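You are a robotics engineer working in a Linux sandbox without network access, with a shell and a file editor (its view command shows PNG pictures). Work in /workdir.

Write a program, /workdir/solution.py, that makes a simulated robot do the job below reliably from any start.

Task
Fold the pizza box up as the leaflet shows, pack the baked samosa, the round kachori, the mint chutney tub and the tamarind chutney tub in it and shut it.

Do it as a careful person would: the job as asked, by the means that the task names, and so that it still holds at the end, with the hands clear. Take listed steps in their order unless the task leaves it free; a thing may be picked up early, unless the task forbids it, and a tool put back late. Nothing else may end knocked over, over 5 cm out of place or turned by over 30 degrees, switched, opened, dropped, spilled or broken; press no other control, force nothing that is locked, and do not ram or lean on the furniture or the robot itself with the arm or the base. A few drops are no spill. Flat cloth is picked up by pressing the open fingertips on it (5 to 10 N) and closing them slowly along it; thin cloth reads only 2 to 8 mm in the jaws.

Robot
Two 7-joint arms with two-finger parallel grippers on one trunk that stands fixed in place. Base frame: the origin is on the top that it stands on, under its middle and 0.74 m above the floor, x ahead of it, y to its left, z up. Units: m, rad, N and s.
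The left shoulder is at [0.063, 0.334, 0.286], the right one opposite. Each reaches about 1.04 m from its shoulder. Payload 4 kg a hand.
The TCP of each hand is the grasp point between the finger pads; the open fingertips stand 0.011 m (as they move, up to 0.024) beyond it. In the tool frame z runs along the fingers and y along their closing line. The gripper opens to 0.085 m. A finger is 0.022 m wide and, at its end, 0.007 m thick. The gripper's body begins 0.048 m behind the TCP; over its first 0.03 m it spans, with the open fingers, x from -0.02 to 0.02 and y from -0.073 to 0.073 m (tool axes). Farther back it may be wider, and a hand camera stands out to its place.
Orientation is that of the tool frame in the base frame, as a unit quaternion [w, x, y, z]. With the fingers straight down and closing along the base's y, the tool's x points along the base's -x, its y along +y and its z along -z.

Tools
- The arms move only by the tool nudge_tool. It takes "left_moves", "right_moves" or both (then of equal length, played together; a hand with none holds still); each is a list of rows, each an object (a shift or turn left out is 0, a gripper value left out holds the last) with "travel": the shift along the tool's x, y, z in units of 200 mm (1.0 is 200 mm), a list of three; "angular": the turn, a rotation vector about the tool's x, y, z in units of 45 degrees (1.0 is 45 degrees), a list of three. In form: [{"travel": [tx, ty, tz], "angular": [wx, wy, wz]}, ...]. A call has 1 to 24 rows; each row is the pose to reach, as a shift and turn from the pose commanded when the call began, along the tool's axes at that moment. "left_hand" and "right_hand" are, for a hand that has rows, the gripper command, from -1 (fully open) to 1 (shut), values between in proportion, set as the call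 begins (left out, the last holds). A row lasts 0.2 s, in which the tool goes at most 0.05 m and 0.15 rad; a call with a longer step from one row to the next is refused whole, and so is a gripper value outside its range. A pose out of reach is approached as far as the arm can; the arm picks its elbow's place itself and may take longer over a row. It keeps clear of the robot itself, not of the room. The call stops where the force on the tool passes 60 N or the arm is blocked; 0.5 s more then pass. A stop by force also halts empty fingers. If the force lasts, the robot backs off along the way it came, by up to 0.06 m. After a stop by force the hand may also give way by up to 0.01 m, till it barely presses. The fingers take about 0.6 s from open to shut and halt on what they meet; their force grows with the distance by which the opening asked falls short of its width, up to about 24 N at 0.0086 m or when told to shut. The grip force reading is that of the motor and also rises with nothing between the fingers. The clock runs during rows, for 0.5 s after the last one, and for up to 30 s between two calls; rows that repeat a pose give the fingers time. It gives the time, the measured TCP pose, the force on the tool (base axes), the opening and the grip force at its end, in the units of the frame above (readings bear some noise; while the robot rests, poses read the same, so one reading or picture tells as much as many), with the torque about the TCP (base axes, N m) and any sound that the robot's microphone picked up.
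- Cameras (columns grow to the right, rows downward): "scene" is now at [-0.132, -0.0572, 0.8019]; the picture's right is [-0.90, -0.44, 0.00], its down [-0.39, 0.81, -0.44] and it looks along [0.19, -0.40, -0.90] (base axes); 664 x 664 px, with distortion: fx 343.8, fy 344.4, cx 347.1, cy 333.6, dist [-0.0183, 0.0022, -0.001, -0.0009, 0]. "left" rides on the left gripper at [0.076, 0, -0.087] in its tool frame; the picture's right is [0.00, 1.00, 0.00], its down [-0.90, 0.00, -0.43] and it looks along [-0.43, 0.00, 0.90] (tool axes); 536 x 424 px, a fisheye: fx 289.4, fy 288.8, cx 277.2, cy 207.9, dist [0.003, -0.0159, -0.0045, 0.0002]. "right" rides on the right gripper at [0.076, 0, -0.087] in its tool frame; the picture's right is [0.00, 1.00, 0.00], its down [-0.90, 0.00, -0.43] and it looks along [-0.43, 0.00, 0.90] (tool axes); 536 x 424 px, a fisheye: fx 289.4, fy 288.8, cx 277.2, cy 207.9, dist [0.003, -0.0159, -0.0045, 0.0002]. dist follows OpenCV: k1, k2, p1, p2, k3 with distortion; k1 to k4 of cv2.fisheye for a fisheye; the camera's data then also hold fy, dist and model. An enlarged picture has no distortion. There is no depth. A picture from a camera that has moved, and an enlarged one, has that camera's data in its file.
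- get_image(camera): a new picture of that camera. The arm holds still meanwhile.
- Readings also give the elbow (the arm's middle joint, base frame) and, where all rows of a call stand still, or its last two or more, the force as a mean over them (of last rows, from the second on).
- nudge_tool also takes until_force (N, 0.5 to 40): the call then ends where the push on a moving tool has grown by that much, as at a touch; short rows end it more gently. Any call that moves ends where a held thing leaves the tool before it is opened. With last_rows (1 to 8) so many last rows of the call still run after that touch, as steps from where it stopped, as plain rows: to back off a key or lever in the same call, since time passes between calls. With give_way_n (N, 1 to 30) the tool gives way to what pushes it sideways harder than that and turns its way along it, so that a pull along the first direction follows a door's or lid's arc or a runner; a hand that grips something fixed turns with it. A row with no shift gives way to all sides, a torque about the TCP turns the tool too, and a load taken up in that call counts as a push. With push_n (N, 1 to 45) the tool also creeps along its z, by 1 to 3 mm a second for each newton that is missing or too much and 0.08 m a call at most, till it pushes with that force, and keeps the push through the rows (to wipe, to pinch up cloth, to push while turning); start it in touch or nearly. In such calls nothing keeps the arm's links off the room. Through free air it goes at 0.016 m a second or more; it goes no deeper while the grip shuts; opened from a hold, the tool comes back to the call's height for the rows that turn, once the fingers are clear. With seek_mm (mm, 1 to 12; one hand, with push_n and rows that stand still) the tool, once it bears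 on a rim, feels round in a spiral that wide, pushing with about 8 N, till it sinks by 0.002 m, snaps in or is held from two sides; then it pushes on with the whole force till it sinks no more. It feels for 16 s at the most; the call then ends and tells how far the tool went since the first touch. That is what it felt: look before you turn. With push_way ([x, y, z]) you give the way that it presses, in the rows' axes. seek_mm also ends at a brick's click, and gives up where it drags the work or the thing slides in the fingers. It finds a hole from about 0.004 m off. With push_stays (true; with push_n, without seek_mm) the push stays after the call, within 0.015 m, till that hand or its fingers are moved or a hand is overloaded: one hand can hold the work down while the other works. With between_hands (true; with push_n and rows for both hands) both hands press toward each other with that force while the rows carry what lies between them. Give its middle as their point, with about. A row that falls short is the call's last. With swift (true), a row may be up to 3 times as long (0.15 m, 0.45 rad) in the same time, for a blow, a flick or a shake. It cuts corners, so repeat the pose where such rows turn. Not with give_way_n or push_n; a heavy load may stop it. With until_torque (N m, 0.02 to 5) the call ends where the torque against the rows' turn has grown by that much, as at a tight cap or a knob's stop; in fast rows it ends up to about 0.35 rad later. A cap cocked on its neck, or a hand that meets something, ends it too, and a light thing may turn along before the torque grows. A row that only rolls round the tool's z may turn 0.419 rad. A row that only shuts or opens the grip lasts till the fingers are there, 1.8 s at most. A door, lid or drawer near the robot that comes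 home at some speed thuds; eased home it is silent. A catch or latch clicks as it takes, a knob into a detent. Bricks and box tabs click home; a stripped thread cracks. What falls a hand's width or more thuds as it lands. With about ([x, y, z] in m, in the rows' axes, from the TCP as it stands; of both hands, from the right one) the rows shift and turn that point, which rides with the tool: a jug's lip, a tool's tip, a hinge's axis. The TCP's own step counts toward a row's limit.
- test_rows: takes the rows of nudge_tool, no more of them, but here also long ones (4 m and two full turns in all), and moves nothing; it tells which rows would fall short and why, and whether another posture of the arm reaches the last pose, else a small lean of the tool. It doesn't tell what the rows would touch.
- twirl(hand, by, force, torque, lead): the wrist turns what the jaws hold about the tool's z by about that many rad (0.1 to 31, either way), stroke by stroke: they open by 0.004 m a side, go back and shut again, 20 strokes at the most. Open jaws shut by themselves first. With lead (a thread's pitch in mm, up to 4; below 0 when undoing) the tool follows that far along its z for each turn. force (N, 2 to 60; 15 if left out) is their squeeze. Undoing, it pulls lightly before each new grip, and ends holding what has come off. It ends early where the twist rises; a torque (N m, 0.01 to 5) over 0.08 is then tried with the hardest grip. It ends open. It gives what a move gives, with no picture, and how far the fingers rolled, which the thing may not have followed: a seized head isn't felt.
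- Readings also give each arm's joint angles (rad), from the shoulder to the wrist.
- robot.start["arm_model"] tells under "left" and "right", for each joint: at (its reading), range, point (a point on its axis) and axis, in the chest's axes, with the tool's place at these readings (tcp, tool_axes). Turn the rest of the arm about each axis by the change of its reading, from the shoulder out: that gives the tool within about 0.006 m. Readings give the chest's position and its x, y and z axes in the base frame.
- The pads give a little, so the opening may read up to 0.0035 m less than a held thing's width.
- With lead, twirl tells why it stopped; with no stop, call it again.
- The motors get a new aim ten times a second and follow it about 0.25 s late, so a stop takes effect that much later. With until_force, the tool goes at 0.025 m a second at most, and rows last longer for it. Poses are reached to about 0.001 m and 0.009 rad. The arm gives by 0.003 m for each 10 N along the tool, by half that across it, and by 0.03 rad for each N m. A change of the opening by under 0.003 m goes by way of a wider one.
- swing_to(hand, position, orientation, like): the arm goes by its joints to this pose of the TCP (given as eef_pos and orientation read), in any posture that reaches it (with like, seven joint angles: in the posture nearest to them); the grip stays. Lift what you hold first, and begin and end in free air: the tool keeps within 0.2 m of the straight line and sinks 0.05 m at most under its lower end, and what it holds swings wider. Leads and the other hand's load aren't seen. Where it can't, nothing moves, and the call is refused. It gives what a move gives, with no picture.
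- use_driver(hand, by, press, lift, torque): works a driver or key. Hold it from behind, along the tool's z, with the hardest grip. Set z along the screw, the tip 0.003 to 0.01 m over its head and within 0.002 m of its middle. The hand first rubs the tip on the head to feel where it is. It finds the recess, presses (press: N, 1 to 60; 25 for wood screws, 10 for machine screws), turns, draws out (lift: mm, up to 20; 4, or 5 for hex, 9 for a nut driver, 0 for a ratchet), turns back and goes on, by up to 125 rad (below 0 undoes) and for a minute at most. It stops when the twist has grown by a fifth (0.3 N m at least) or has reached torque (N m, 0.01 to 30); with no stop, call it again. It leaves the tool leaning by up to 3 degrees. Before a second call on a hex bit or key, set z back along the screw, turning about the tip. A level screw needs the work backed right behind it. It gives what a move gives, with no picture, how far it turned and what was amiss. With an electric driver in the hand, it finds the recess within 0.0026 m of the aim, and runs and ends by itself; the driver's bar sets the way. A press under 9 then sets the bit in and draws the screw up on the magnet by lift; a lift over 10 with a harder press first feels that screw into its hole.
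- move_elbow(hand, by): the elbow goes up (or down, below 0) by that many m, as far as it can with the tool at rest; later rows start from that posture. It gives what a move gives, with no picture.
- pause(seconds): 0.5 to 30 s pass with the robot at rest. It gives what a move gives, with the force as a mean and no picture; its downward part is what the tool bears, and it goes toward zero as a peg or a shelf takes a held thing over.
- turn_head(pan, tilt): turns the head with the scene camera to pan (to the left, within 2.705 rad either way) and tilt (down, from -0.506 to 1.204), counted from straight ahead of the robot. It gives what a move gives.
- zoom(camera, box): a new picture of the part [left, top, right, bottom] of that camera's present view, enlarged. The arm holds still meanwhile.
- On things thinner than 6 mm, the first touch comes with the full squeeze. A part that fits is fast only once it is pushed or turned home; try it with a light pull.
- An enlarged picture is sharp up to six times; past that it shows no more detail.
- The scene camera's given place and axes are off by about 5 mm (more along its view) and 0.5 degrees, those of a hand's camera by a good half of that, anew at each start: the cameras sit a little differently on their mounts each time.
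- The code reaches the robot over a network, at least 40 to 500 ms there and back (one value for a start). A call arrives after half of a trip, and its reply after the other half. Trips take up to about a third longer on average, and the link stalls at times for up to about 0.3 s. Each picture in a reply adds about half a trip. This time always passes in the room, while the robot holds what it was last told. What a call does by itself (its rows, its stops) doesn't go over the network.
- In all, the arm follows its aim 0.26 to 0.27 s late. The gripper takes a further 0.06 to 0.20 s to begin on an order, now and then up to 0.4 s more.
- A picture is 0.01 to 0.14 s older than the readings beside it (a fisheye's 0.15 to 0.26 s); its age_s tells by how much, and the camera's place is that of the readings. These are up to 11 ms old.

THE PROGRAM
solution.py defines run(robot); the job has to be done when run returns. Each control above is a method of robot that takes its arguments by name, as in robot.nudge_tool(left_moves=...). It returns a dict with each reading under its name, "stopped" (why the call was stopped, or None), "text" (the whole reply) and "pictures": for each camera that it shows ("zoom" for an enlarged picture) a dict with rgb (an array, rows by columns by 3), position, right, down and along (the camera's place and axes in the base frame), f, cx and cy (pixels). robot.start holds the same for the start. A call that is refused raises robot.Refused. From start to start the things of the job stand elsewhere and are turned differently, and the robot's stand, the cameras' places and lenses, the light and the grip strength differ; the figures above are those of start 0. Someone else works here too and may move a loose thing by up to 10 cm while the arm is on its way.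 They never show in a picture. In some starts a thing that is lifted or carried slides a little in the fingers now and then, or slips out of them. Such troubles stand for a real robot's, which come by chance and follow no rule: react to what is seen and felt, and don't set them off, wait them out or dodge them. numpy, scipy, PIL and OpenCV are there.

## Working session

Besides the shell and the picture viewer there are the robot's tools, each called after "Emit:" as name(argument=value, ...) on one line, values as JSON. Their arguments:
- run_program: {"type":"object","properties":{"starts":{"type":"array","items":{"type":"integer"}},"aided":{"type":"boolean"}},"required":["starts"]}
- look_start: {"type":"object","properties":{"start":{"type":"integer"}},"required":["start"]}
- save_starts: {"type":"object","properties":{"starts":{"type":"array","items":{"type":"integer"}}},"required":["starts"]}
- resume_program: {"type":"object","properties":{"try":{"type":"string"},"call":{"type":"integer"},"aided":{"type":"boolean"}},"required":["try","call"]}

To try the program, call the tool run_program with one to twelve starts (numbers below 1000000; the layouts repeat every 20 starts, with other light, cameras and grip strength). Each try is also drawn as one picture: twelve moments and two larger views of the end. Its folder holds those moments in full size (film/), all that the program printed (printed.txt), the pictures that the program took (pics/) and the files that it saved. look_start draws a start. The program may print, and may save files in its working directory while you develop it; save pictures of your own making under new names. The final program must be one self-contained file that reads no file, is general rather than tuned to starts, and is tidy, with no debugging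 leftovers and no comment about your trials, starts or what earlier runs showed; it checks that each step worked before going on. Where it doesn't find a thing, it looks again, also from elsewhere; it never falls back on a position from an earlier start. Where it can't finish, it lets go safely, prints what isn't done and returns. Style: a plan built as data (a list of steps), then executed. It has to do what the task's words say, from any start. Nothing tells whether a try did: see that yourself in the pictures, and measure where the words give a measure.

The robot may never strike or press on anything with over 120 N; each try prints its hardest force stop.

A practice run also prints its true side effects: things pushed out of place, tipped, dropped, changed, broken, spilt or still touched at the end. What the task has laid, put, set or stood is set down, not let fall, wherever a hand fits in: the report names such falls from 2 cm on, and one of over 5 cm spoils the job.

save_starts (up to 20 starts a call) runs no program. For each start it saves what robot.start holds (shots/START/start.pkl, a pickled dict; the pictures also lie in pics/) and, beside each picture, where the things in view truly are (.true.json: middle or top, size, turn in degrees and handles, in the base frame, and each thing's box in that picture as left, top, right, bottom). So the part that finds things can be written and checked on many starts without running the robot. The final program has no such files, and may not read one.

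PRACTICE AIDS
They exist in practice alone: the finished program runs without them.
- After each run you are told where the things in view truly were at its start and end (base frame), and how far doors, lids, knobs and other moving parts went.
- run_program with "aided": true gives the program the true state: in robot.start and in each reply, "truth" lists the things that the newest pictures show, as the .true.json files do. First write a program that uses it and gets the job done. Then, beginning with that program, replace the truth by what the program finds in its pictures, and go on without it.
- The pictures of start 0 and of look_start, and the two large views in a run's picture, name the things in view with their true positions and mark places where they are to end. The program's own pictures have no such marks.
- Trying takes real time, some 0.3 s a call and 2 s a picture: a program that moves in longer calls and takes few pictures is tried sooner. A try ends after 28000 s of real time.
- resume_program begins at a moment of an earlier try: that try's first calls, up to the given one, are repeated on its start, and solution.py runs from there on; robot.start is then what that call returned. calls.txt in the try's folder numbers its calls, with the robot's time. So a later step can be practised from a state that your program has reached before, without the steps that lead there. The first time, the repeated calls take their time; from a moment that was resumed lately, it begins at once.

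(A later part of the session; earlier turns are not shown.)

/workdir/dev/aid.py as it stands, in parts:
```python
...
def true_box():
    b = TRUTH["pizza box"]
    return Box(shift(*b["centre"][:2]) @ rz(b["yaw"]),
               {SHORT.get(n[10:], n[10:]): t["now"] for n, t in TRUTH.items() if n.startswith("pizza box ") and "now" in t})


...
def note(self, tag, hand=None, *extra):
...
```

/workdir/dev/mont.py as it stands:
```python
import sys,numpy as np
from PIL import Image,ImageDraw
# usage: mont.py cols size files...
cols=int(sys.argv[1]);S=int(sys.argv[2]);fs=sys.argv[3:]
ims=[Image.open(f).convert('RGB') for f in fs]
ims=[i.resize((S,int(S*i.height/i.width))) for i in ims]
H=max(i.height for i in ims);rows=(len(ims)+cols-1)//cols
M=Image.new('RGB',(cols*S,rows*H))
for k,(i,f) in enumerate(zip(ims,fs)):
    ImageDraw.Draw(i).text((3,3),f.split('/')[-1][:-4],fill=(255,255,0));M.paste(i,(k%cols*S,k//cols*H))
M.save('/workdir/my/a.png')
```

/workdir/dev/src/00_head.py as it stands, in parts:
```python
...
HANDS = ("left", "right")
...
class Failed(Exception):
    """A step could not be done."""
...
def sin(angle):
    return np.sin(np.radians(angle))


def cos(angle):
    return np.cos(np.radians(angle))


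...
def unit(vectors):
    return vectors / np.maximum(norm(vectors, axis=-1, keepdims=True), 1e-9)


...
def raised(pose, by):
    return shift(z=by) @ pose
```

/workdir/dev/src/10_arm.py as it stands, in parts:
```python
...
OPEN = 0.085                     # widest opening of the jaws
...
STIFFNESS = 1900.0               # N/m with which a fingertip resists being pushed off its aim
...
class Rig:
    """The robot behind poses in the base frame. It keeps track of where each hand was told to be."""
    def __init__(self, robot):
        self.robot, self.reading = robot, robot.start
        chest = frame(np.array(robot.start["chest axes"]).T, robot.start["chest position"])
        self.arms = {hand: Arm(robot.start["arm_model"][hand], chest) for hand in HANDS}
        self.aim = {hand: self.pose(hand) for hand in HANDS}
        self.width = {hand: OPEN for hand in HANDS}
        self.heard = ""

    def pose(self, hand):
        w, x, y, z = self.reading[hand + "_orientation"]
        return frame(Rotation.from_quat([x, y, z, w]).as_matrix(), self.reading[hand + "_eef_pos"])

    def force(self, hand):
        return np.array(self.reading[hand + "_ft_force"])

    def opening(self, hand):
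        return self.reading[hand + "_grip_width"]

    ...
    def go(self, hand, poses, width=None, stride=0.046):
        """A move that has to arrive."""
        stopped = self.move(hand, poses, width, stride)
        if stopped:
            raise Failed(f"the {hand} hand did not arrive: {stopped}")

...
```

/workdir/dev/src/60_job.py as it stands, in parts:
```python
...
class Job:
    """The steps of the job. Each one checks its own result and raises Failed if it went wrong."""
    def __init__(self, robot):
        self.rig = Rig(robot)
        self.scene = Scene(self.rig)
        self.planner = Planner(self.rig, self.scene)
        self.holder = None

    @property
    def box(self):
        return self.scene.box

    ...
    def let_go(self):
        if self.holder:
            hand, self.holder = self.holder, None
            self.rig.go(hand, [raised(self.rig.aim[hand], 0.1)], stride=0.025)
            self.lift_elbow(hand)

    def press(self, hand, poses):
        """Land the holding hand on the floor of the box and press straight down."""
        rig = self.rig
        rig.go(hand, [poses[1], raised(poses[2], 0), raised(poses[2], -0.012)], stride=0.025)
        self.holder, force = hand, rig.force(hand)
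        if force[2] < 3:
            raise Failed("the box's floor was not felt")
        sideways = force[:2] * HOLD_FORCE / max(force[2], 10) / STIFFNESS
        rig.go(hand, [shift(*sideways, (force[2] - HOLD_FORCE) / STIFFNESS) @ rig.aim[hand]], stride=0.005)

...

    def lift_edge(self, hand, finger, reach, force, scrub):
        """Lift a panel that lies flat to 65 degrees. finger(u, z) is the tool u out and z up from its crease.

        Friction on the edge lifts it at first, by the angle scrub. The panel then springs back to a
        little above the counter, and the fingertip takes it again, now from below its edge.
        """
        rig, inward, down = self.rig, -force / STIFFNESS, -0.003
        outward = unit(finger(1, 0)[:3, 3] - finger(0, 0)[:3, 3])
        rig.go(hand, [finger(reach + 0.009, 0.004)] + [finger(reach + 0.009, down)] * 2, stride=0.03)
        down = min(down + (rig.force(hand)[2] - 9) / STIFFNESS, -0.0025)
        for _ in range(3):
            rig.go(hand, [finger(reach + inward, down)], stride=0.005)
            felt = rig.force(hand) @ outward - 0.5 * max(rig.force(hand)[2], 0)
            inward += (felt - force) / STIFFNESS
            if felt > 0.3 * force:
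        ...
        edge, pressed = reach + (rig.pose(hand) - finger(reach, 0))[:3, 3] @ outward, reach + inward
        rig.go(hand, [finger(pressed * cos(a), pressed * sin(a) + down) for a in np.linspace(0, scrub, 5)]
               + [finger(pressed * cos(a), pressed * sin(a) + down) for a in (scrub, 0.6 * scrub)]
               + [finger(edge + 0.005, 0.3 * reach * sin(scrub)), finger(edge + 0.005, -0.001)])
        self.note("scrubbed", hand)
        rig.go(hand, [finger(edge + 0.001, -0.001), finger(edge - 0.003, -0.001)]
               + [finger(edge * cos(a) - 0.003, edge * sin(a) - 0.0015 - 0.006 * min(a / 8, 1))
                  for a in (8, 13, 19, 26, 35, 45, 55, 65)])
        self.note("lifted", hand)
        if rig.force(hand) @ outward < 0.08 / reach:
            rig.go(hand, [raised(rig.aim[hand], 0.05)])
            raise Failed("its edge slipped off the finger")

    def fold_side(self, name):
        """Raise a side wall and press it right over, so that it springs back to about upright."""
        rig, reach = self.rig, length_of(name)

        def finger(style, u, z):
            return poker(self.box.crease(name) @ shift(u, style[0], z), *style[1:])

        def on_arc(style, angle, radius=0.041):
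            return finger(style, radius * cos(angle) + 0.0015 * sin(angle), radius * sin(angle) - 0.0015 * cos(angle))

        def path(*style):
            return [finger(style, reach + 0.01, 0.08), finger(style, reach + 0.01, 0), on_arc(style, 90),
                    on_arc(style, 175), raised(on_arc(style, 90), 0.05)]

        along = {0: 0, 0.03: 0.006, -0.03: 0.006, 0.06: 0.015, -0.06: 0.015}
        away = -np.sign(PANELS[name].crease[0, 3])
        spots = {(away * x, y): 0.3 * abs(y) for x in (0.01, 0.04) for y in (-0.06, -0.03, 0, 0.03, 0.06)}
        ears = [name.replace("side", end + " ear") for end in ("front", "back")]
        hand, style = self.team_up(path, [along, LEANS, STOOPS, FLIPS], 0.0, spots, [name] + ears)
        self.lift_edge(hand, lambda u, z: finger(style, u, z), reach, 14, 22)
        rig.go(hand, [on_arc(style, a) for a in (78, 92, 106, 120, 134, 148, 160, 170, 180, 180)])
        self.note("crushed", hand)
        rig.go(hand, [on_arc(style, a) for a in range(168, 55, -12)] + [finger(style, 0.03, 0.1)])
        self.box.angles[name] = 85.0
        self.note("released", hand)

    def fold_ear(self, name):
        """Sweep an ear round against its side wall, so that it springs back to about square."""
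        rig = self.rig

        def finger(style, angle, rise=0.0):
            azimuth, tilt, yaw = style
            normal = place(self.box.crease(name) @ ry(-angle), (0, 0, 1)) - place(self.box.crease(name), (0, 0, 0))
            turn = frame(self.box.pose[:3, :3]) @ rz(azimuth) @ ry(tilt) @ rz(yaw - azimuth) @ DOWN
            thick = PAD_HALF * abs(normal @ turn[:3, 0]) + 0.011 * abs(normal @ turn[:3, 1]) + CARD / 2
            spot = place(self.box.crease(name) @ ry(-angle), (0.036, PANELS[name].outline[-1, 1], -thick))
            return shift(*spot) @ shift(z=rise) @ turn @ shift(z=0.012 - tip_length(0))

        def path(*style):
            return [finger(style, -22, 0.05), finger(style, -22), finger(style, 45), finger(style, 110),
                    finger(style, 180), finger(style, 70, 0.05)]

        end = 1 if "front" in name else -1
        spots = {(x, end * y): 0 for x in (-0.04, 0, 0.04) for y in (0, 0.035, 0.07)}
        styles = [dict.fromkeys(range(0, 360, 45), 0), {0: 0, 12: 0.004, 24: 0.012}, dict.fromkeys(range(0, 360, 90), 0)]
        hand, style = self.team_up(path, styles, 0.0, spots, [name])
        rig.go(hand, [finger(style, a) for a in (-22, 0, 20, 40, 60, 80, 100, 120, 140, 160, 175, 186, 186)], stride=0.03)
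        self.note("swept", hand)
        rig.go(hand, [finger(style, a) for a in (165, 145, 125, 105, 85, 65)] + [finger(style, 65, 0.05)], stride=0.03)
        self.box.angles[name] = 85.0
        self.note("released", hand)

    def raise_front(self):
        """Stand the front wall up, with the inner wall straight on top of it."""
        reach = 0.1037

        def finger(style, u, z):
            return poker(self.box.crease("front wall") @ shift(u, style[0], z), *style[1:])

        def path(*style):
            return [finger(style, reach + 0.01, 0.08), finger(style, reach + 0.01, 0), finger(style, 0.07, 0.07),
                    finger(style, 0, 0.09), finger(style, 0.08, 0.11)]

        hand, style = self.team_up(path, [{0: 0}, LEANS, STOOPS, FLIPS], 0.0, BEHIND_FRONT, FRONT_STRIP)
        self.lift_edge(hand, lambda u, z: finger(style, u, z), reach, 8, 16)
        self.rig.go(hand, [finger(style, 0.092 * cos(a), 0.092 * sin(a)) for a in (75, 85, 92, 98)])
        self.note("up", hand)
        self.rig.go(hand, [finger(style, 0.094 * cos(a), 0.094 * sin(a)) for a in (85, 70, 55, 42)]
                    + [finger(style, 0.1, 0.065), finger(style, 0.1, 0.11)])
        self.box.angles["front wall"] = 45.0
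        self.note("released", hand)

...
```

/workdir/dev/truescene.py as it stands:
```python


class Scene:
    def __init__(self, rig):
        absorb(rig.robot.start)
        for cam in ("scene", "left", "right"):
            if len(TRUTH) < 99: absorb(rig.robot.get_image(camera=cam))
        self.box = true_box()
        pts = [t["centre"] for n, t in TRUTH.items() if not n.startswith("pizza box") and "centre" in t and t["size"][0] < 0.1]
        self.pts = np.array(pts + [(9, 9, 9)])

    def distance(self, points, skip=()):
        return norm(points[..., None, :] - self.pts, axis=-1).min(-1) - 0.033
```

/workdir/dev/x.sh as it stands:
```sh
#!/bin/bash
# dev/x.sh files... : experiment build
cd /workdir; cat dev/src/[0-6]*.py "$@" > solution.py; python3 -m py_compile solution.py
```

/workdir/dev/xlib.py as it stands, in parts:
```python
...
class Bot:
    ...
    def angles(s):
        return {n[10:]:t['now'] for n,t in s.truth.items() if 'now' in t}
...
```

```bash
cd /workdir
python3 - <<'EOF'
p='/workdir/dev/src/60_job.py';s=open(p).read()
a=s.index('        rig, inward, down = self.rig, -force');b=s.index('        self.note("lifted", hand)')
s=s[:a]+'''        rig, down = self.rig, -0.003
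        outward = unit(finger(1, 0)[:3, 3] - finger(0, 0)[:3, 3])
        rig.go(hand, [finger(reach + 0.009, 0.004)] + [finger(reach + 0.009, down)] * 2, stride=0.03)
        down += np.clip((rig.force(hand)[2] - 6) / STIFFNESS, -0.002, 0.0005)
        for further in (0.0, 0.005, 0.010):
            rig.go(hand, [finger(reach - 0.8 * lean - further, down)], stride=0.006)
            if rig.force(hand) @ outward - 0.6 * max(rig.force(hand)[2], 0) > 2.5:
                break
        else:
            raise Failed("the panel's edge was not felt")
        edge = reach + (rig.pose(hand) - finger(reach, 0))[:3, 3] @ outward
        self.note("caught", hand, edge, down)

        def arc(inward, sink, angles):
            return [finger((edge - inward) * cos(a), max((edge - inward) * sin(a) - sink, down)) for a in angles]

        rig.go(hand, arc(lean, 0.002, scrub * np.array([0, 0.2, 0.45, 0.7, 1, 1, 0.65]))
               + [finger(edge + 0.004, 0.3 * reach * sin(scrub)), finger(edge + 0.005, down)])
        self.note("scrubbed", hand)
        rig.go(hand, [finger(edge, down)] + arc(0.7 * lean, 0.0045, (0, 8, 14, 21)) + arc(0.5 * lean, 0.0045, (30, 41, 53, 65)))
'''+s[b:]
s=s.replace("def lift_edge(self, hand, finger, reach, force, scrub)","def lift_edge(self, hand, finger, reach, lean, scrub)")
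s=s.replace("reach, 14, 22)","reach, 0.009, 28)").replace("reach, 8, 16)","reach, 0.0055, 20)")
s=s.replace("(78, 92, 106, 120, 134, 148, 160, 170, 180, 180)","(78, 92, 106, 120, 134, 148, 160, 172, 172)").replace("range(168, 55, -12)","range(158, 60, -13)")
s=s.replace("self.box.angles[name] = 85.0\n        self.note(\"released\", hand)\n\n    def fold_ear","self.box.angles.update({name: 82.0, ears[0]: -35.0, ears[1]: -35.0})\n        self.note(\"released\", hand)\n\n    def fold_ear")
s=s.replace('''            self.rig.go(hand, [raised(self.rig.aim[hand], 0.1)], stride=0.025)''','''            self.rig.go(hand, self.way_off, stride=0.04)''')
s=s.replace('''        self.holder, force = hand, rig.force(hand)
''','''        self.holder, self.way_off, force = hand, [rig.aim[hand], poses[2], poses[1], poses[0]], rig.force(hand)
''')
s=s.replace("self.holder = None\n\n    @property","self.holder, self.way_off = None, []\n\n    @property")
s=s.replace("finger(style, -22, 0.05), finger(style, -22), finger(style, 45)","finger(style, -68, 0.05), finger(style, -68), finger(style, 30)")
s=s.replace("(-22, 0, 20, 40, 60, 80, 100, 120, 140, 160, 175, 186, 186)","(-68, -40, -10, 20, 45, 70, 95, 120, 140, 160, 175, 182, 182)")
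open(p,'w').write(s)
import pickle
m=pickle.load(open('/workdir/shots/3/start.pkl','rb'))
print(type(m['arm_model']['left']['at']))
EOF
python3 - <<'EOF'
import pickle,json
M={s:pickle.load(open(f'/workdir/shots/{s}/start.pkl','rb'))['arm_model'] for s in (3,)}
open('/workdir/dev/aid.py','a').write('''
ARM_MODEL = %r
_init = Rig.__init__


def init(self, robot):
    if "arm_model" not in robot.start:
        robot.start["arm_model"] = ARM_MODEL
        print("resumed")
    _init(self, robot)
    self.width = {hand: min(OPEN, self.opening(hand)) for hand in HANDS}


Rig.__init__ = init
'''%(M[3],))
EOF
cat > dev/e6.py <<'EOF'


def run(robot):
    job = Job(robot)
    def do(f, *a):
        f(*a)
        job.scene.box = true_box()
    try:
        do(job.fold_side, "left side")
        for n in ("right back ear", "left back ear", "right front ear"):
            do(job.fold_ear, n)
    except Failed as e:
        print("FAILED", e)
    job.let_go()
    job.note("end", "right")
EOF
dev/x.sh dev/aid.py dev/truescene.py dev/e6.py
```

```text
<class 'list'>
```

Emit:
resume_program(try="023_start3", call=21, aided=true)

```text
start 3: the program ran to its end; ended at 127 s after 48 calls; force stops 0; side effects: none; picture: runs/024_start3/film.png
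truly, at the start (base frame, m): pizza box middle [0.246, -0.214, 0.002], turned -4.0 degrees; baked samosa middle [0.037, 0.167, 0.013], turned -169.0 degrees; pizza box inside top [0.246, -0.212, 0.003], turned -4.0 degrees; round kachori middle [0.287, 0.276, 0.014], turned 102.0 degrees; mint chutney tub middle [0.167, 0.204, 0.016], turned -11.0 degrees; tamarind chutney tub middle [0.356, 0.193, 0.016], turned -114.0 degrees; pizza box right lid wing middle [0.369, 0.021, 0.002], turned to 0.0 degrees (shut 90.0, open 0.0); pizza box right back ear middle [0.371, -0.1, 0.002], turned to 0.0 degrees (shut 90.0, open 0.0); pizza box lid middle [0.262, 0.025, 0.002], turned to 0.0 degrees (shut 90.0, open 0.0); pizza box back wall middle [0.254, -0.092, 0.002], turned to -0.0 degrees (shut 90.0, open 0.0); pizza box lid flap middle [0.27, 0.137, 0.002], turned to 0.0 degrees (shut 90.0, open 0.0); pizza box right side middle [0.363, -0.222, 0.002], turned to 0.0 degrees (shut 90.0, open 0.0); pizza box left lid wing middle [0.156, 0.036, 0.002], turned to 0.0 degrees (shut 90.0, open 0.0); pizza box left back ear middle [0.137, -0.084, 0.002], turned to 0.0 degrees (shut 90.0, open 0.0); pink cone lid middle [0.295, 0.425, 0.01], turned 90.0 degrees; brown cone lid middle [0.295, 0.515, 0.01], turned 90.0 degrees
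truly, at the end (base frame, m): pizza box middle [0.246, -0.212, 0.002], turned -5.0 degrees; baked samosa middle [0.037, 0.167, 0.013], turned -169.0 degrees; pizza box inside top [0.247, -0.21, 0.003], turned -5.0 degrees; round kachori middle [0.287, 0.276, 0.014], turned 102.0 degrees; mint chutney tub middle [0.167, 0.204, 0.016], turned -11.0 degrees; tamarind chutney tub middle [0.356, 0.193, 0.016], turned -114.0 degrees; pizza box right front ear middle [0.31, -0.312, 0.035], turned to 87.5 degrees (shut 90.0, open 0.0); pizza box left back ear middle [0.184, -0.113, 0.033], turned to 91.3 degrees (shut 90.0, open 0.0); pizza box right back ear middle [0.327, -0.126, 0.035], turned to 91.1 degrees (shut 90.0, open 0.0); pizza box back wall middle [0.257, -0.09, 0.002], turned to 0.2 degrees (shut 90.0, open 0.0); pizza box front wall middle [0.236, -0.333, 0.002], turned to 0.1 degrees (shut 90.0, open 0.0); pizza box wall top middle [0.233, -0.362, 0.002], turned to -0.0 degrees (shut 90.0, open 0.0); pizza box left side middle [0.149, -0.203, 0.026], turned to 75.2 degrees (shut 90.0, open 0.0); pizza box inner wall middle [0.231, -0.39, 0.002], turned to -0.0 degrees (shut 90.0, open 0.0); pizza box right side middle [0.346, -0.22, 0.026], turned to 70.7 degrees (shut 90.0, open 0.0); pizza box lid middle [0.267, 0.027, 0.002], turned to -0.2 degrees (shut 90.0, open 0.0)
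truly, parts that move: pizza box right lid wing turns from 90 (shut) to 0 (open) degrees: 0 at the start, 0 to 0 on the way, 0 at the end; pizza box right back ear turns from 90 (shut) to 0 (open) degrees: 0 at the start, -77.8 to 172 on the way, 91.1 at the end; pizza box lid turns from 90 (shut) to 0 (open) degrees: 0 at the start, -0.2 to 0 on the way, -0.2 at the end; pizza box back wall turns from 90 (shut) to 0 (open) degrees: -0 at the start, -0 to 0.2 on the way, 0.2 at the end; pizza box lid flap turns from 90 (shut) to 0 (open) degrees: 0 at the start, 0 to 0 on the way, 0 at the end; pizza box right side turns from 90 (shut) to 0 (open) degrees: 0 at the start, 0 to 161.5 on the way, 70.7 at the end; pizza box left lid wing turns from 90 (shut) to 0 (open) degrees: 0 at the start, 0 to 0 on the way, 0 at the end; pizza box left back ear turns from 90 (shut) to 0 (open) degrees: 0 at the start, -30.8 to 172 on the way, 91.3 at the end
  team ('left', (-0.03, 12, 0, 1)) holder [0.003 0.004 0.009] [ 0.53 -0.3   0.79] cpu 3.1
55s caught: rs=83 rfe=-37 rbe=-37 | off [ 0. -0.] 0.0 tilt 0 F [-10.6   3.4   8.1] H 43.7 w 0.0 0.0504 -0.0042 
58s scrubbed: rs=83 rfe=-37 rbe=-37 ls=4 | off [ 0. -0.] 0.0 tilt 0 F [-0.2  1.   6.7] H 43.0 w 0.0 
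60s lifted: rs=83 rfe=-37 rbe=-37 ls=48 lfe=-5 | off [ 0. -0.] 0.0 tilt 0 F [-19.6  -1.9  -3. ] H 43.8 w 0.0 
63s crushed: rs=83 rfe=-37 rbe=-37 ls=149 lfe=-31 lbe=-31 | off [ 3.0624 -0.7883] -1.0 tilt 0 F [-8.5  8.1 25.1] H 43.4 w 0.0 
66s released: rs=83 rfe=-37 rbe=-37 ls=76 lfe=-18 lbe=-18 | off [ 3.0624 -0.7883] -1.0 tilt 0 F [-0.1 -0.1 -0.4] H 44.8 w 0.0 
  team ('left', (0, 0, 270)) holder [ 0.032 -0.066  0.005] [ 0.21 -0.12  0.97] cpu 1.0
85s swept: rs=82 rfe=-37 rbe=172 ls=76 lfe=-18 lbe=-18 | off [-1.0834  0.909 ] -0.0 tilt 0 F [-13.2   9.9   9.4] H 52.2 w 0.0 
87s released: rs=82 rfe=-37 rbe=91 ls=76 lfe=-18 lbe=-18 | off [-0.0872  0.9962] -0.0 tilt 0 F [-0.1 -0.3 -0.5] H 52.2 w 0.0 
  team ('left', (0, 0, 0)) holder [ 0.032 -0.067  0.005] [ 0.22 -0.12  0.97] cpu 0.4
100s swept: rs=82 rfe=-37 rbe=91 ls=73 lfe=-18 lbe=172 | off [-0.9962 -0.0872] -0.0 tilt 0 F [9.2 5.  1.6] H 53.1 w 0.0 
102s released: rs=82 rfe=-37 rbe=91 ls=75 lfe=-18 lbe=91 | off [-0.9962 -0.0872] -0.0 tilt 0 F [ 1.3  0.3 -0.7] H 53.1 w 0.0 
  team ('right', (0, 12, 0)) holder [-0.011  0.07   0.005] [0.25 0.01 0.97] cpu 0.9
121s swept: rs=71 rfe=168 rbe=91 ls=75 lfe=-18 lbe=91 | off [ 0.0872 -0.9962] -0.0 tilt 0 F [-0.2 -0.4  0. ] H 37.0 w 0.0002 
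124s released: rs=71 rfe=88 rbe=91 ls=75 lfe=-18 lbe=91 | off [ 0.0872 -0.9962] -0.0 tilt 0 F [0.4 1.1 0.4] H 36.0 w 0.0002 
127s end: rs=71 rfe=88 rbe=91 ls=75 lfe=-18 lbe=91 | off [0. 0.] -0.0 tilt 0 F [ 0.1  0.2 -0.1] H -0.1 w 0.0002
```

```bash
cd /workdir; cat $(ls -d runs/* | tail -1)/printed.txt | cut -c1-170 | head -20
```

```text
  team ('left', (-0.03, 12, 0, 1)) holder [0.003 0.004 0.009] [ 0.53 -0.3   0.79] cpu 3.1
55s caught: rs=83 rfe=-37 rbe=-37 | off [ 0. -0.] 0.0 tilt 0 F [-10.6   3.4   8.1] H 43.7 w 0.0 0.0504 -0.0042 
58s scrubbed: rs=83 rfe=-37 rbe=-37 ls=4 | off [ 0. -0.] 0.0 tilt 0 F [-0.2  1.   6.7] H 43.0 w 0.0 
60s lifted: rs=83 rfe=-37 rbe=-37 ls=48 lfe=-5 | off [ 0. -0.] 0.0 tilt 0 F [-19.6  -1.9  -3. ] H 43.8 w 0.0 
63s crushed: rs=83 rfe=-37 rbe=-37 ls=149 lfe=-31 lbe=-31 | off [ 3.0624 -0.7883] -1.0 tilt 0 F [-8.5  8.1 25.1] H 43.4 w 0.0 
66s released: rs=83 rfe=-37 rbe=-37 ls=76 lfe=-18 lbe=-18 | off [ 3.0624 -0.7883] -1.0 tilt 0 F [-0.1 -0.1 -0.4] H 44.8 w 0.0 
  team ('left', (0, 0, 270)) holder [ 0.032 -0.066  0.005] [ 0.21 -0.12  0.97] cpu 1.0
85s swept: rs=82 rfe=-37 rbe=172 ls=76 lfe=-18 lbe=-18 | off [-1.0834  0.909 ] -0.0 tilt 0 F [-13.2   9.9   9.4] H 52.2 w 0.0 
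87s released: rs=82 rfe=-37 rbe=91 ls=76 lfe=-18 lbe=-18 | off [-0.0872  0.9962] -0.0 tilt 0 F [-0.1 -0.3 -0.5] H 52.2 w 0.0 
  team ('left', (0, 0, 0)) holder [ 0.032 -0.067  0.005] [ 0.22 -0.12  0.97] cpu 0.4
100s swept: rs=82 rfe=-37 rbe=91 ls=73 lfe=-18 lbe=172 | off [-0.9962 -0.0872] -0.0 tilt 0 F [9.2 5.  1.6] H 53.1 w 0.0 
102s released: rs=82 rfe=-37 rbe=91 ls=75 lfe=-18 lbe=91 | off [-0.9962 -0.0872] -0.0 tilt 0 F [ 1.3  0.3 -0.7] H 53.1 w 0.0 
  team ('right', (0, 12, 0)) holder [-0.011  0.07   0.005] [0.25 0.01 0.97] cpu 0.9
121s swept: rs=71 rfe=168 rbe=91 ls=75 lfe=-18 lbe=91 | off [ 0.0872 -0.9962] -0.0 tilt 0 F [-0.2 -0.4  0. ] H 37.0 w 0.0002 
124s released: rs=71 rfe=88 rbe=91 ls=75 lfe=-18 lbe=91 | off [ 0.0872 -0.9962] -0.0 tilt 0 F [0.4 1.1 0.4] H 36.0 w 0.0002 
127s end: rs=71 rfe=88 rbe=91 ls=75 lfe=-18 lbe=91 | off [0. 0.] -0.0 tilt 0 F [ 0.1  0.2 -0.1] H -0.1 w 0.0002 
```

```bash
cd /workdir && cat runs/024_start3/log.txt | cut -c1-130 | sed -n '6,22p'; ls runs/024_start3/pics runs/024_start3/film; python3 dev/mont.py 3 536 $(ls runs/024_start3/pics/*left.png | sed -n '2,7p')
```

```text
54.0 rt3.1 nudge l n5  tip [-161.    21.6    0.5] F [0.3 0.1 3.7] O [ 0.6 -3.  45.2] w 0.0 
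55.2 rt2.2 nudge l n3  tip [-153.2   22.9    0.6] F [-10.6   3.4   8.1] O [ 1.4 -2.6 43.7] w 0.0 
57.7 rt4.4 nudge l n9  tip [-158.2   24.3    0.6] F [-0.2  1.   6.7] O [ 2.  -3.5 43. ] w 0.0 
60.2 rt4.0 nudge l n9  tip [-136.9   24.2   35.8] F [-19.6  -1.9  -3. ] O [ 1.7 -2.3 43.8] w 0.0 
62.7 rt5.6 nudge l n9  tip [-67.   22.8  22.4] F [-8.5  8.1 25.1] O [ 4.7 -3.5 43.4] w 0.0 
66.1 rt5.4 nudge l n10  tip [-137.7   19.3  100.3] F [-0.1 -0.1 -0.4] O [ 4.2 -2.6 44.8] w 0.0 
68.2 rt2.1 nudge r n5  tip [-0.7  4.2 83.7] F [ 0.1  0.2 -0.5] O [-0.5 -0.2 -0.1] w 0.0002 
70.0 rt2.4 nudge r n3  tip [ 32.4 -66.2  80.1] F [-0.3  0.5  0.5] O [ 0.2 -0.2 -0.6] w 0.0002 
71.6 rt1.6 nudge r n5  tip [ 31.5 -65.9   5.1] F [-2.  -0.8 34.1] O [0.1 0.3 0.2] w 0.0002 
72.6 rt1.2 nudge r n2  tip [ 31.6 -66.    4.9] F [-2.1 -1.3 52.1] O [ 0.1  0.5 -0.3] w 0.0002 
77.2 rt5.6 nudge l n20  tip [  6.7  58.2 132.9] F [-0.4  0.3  1.2] O [-1.1 -1.6 52.5] w 0.0 
81.6 rt6.5 nudge l n19  tip [136.6  90.4  78.4] F [ 0.2 -0.6 -0.7] O [-1.3 -1.3 52.5] w 0.0 
85.0 rt5.0 nudge l n14  tip [77.8 58.5 38.3] F [-13.2   9.9   9.4] O [-1.7 -0.4 52.2] w 0.0 
87.3 rt3.0 nudge l n8  tip [ 73.7 121.4  87.9] F [-0.1 -0.3 -0.5] O [-2.1 -1.6 52.2] w 0.0 
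91.9 rt5.7 nudge l n17  tip [-36.2 107.7  82.5] F [-0.5  1.4  0.2] O [-1.  -0.9 53. ] w 0.0 
96.1 rt6.8 nudge l n17  tip [-142.    92.1   72.8] F [-0.2 -0.1  0.8] O [-0.7 -1.7 52.6] w 0.0 
99.5 rt5.9 nudge l n14  tip [-85.6  60.5  37.5] F [9.2 5.  1.6] O [-1.  -1.2 53.1] w 0.0 
runs/024_start3/film:
00_0s.png
01_14s.png
02_26s.png
03_32s.png
04_40s.png
05_52s.png
06_63s.png
07_77s.png
08_92s.png
09_99s.png
10_113s.png
11_127s.png

runs/024_start3/pics:
028_scene.json
028_scene.png
029_left.json
029_left.png
030_right.json
030_right.png
041_left.json
041_left.png
044_left.json
044_left.png
046_left.json
046_left.png
048_left.json
048_left.png
051_left.json
051_left.png
062_left.json
062_left.png
064_left.json
064_left.png
070_left.json
070_left.png
072_left.json
072_left.png
083_right.json
083_right.png
085_right.json
085_right.png
088_right.json
088_right.png
```

View /workdir/my/a.png

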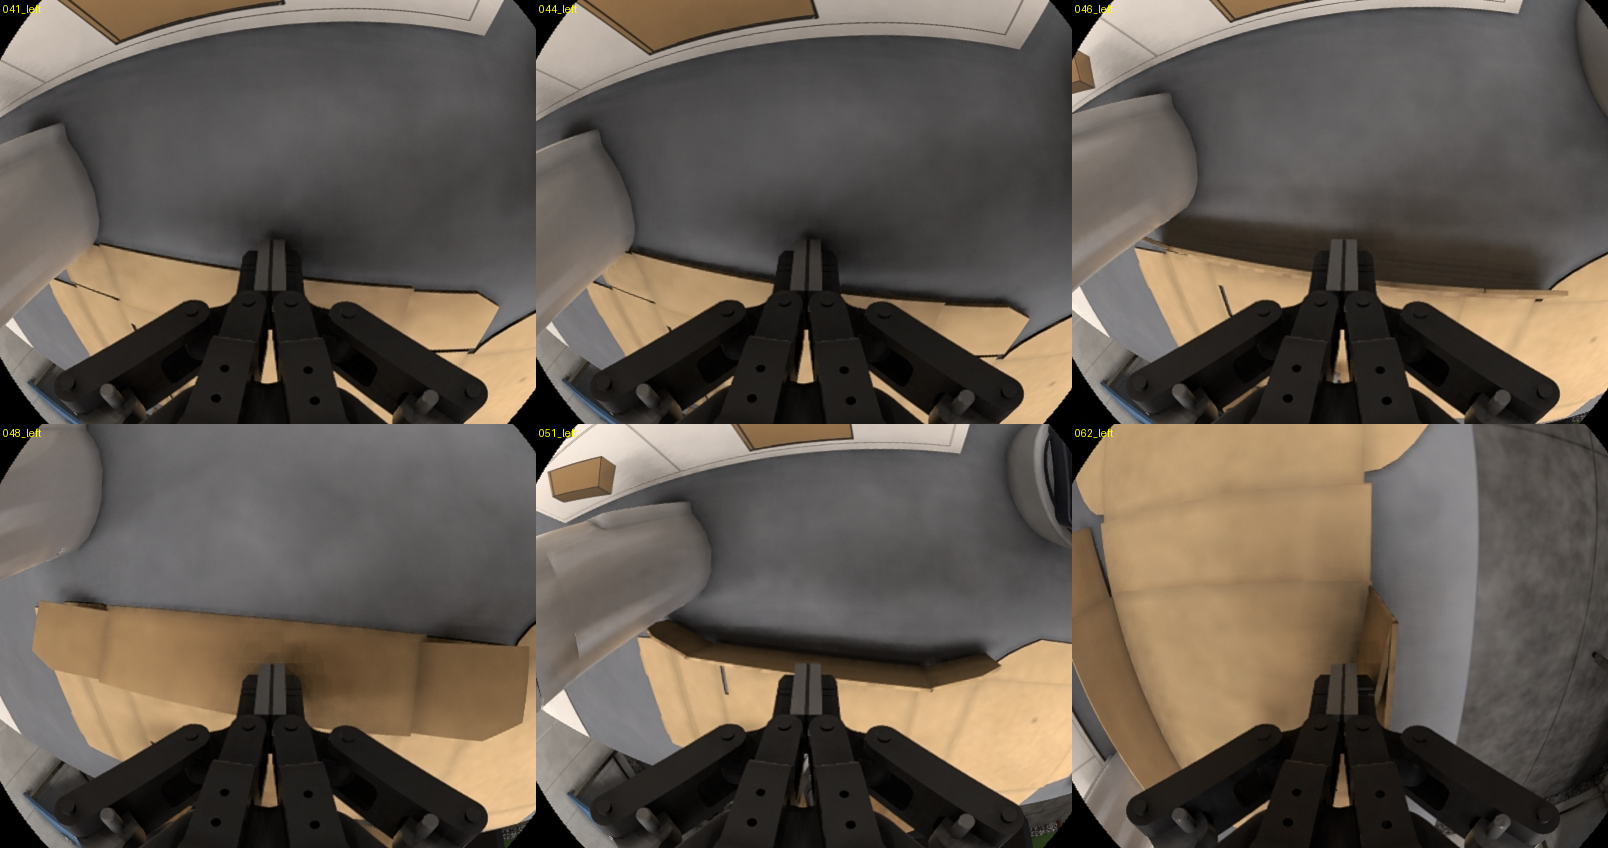

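```bash
cd /workdir; ls dev dev/src runs | head -100
```

```text
dev:
aid.py
e1.py
e2.py
e3.py
e4.py
e5.py
e6.py
e7.py
fake.py
kin0.py
mont.py
ov.py
src
truescene.py
x.sh
xlib.py

dev/src:
00_head.py
10_arm.py
20_box.py
50_plan.py
60_job.py

runs:
002_start11
003_start0
004_start0
005_start0
006_start0
007_start0
008_start7
009_start7
010_start7
011_start7
012_start7
013_start7
014_start7
015_start0
016_start3
017_start3
018_start3
019_start3
020_start3
021_start3
022_start3
023_start3
024_start3
```

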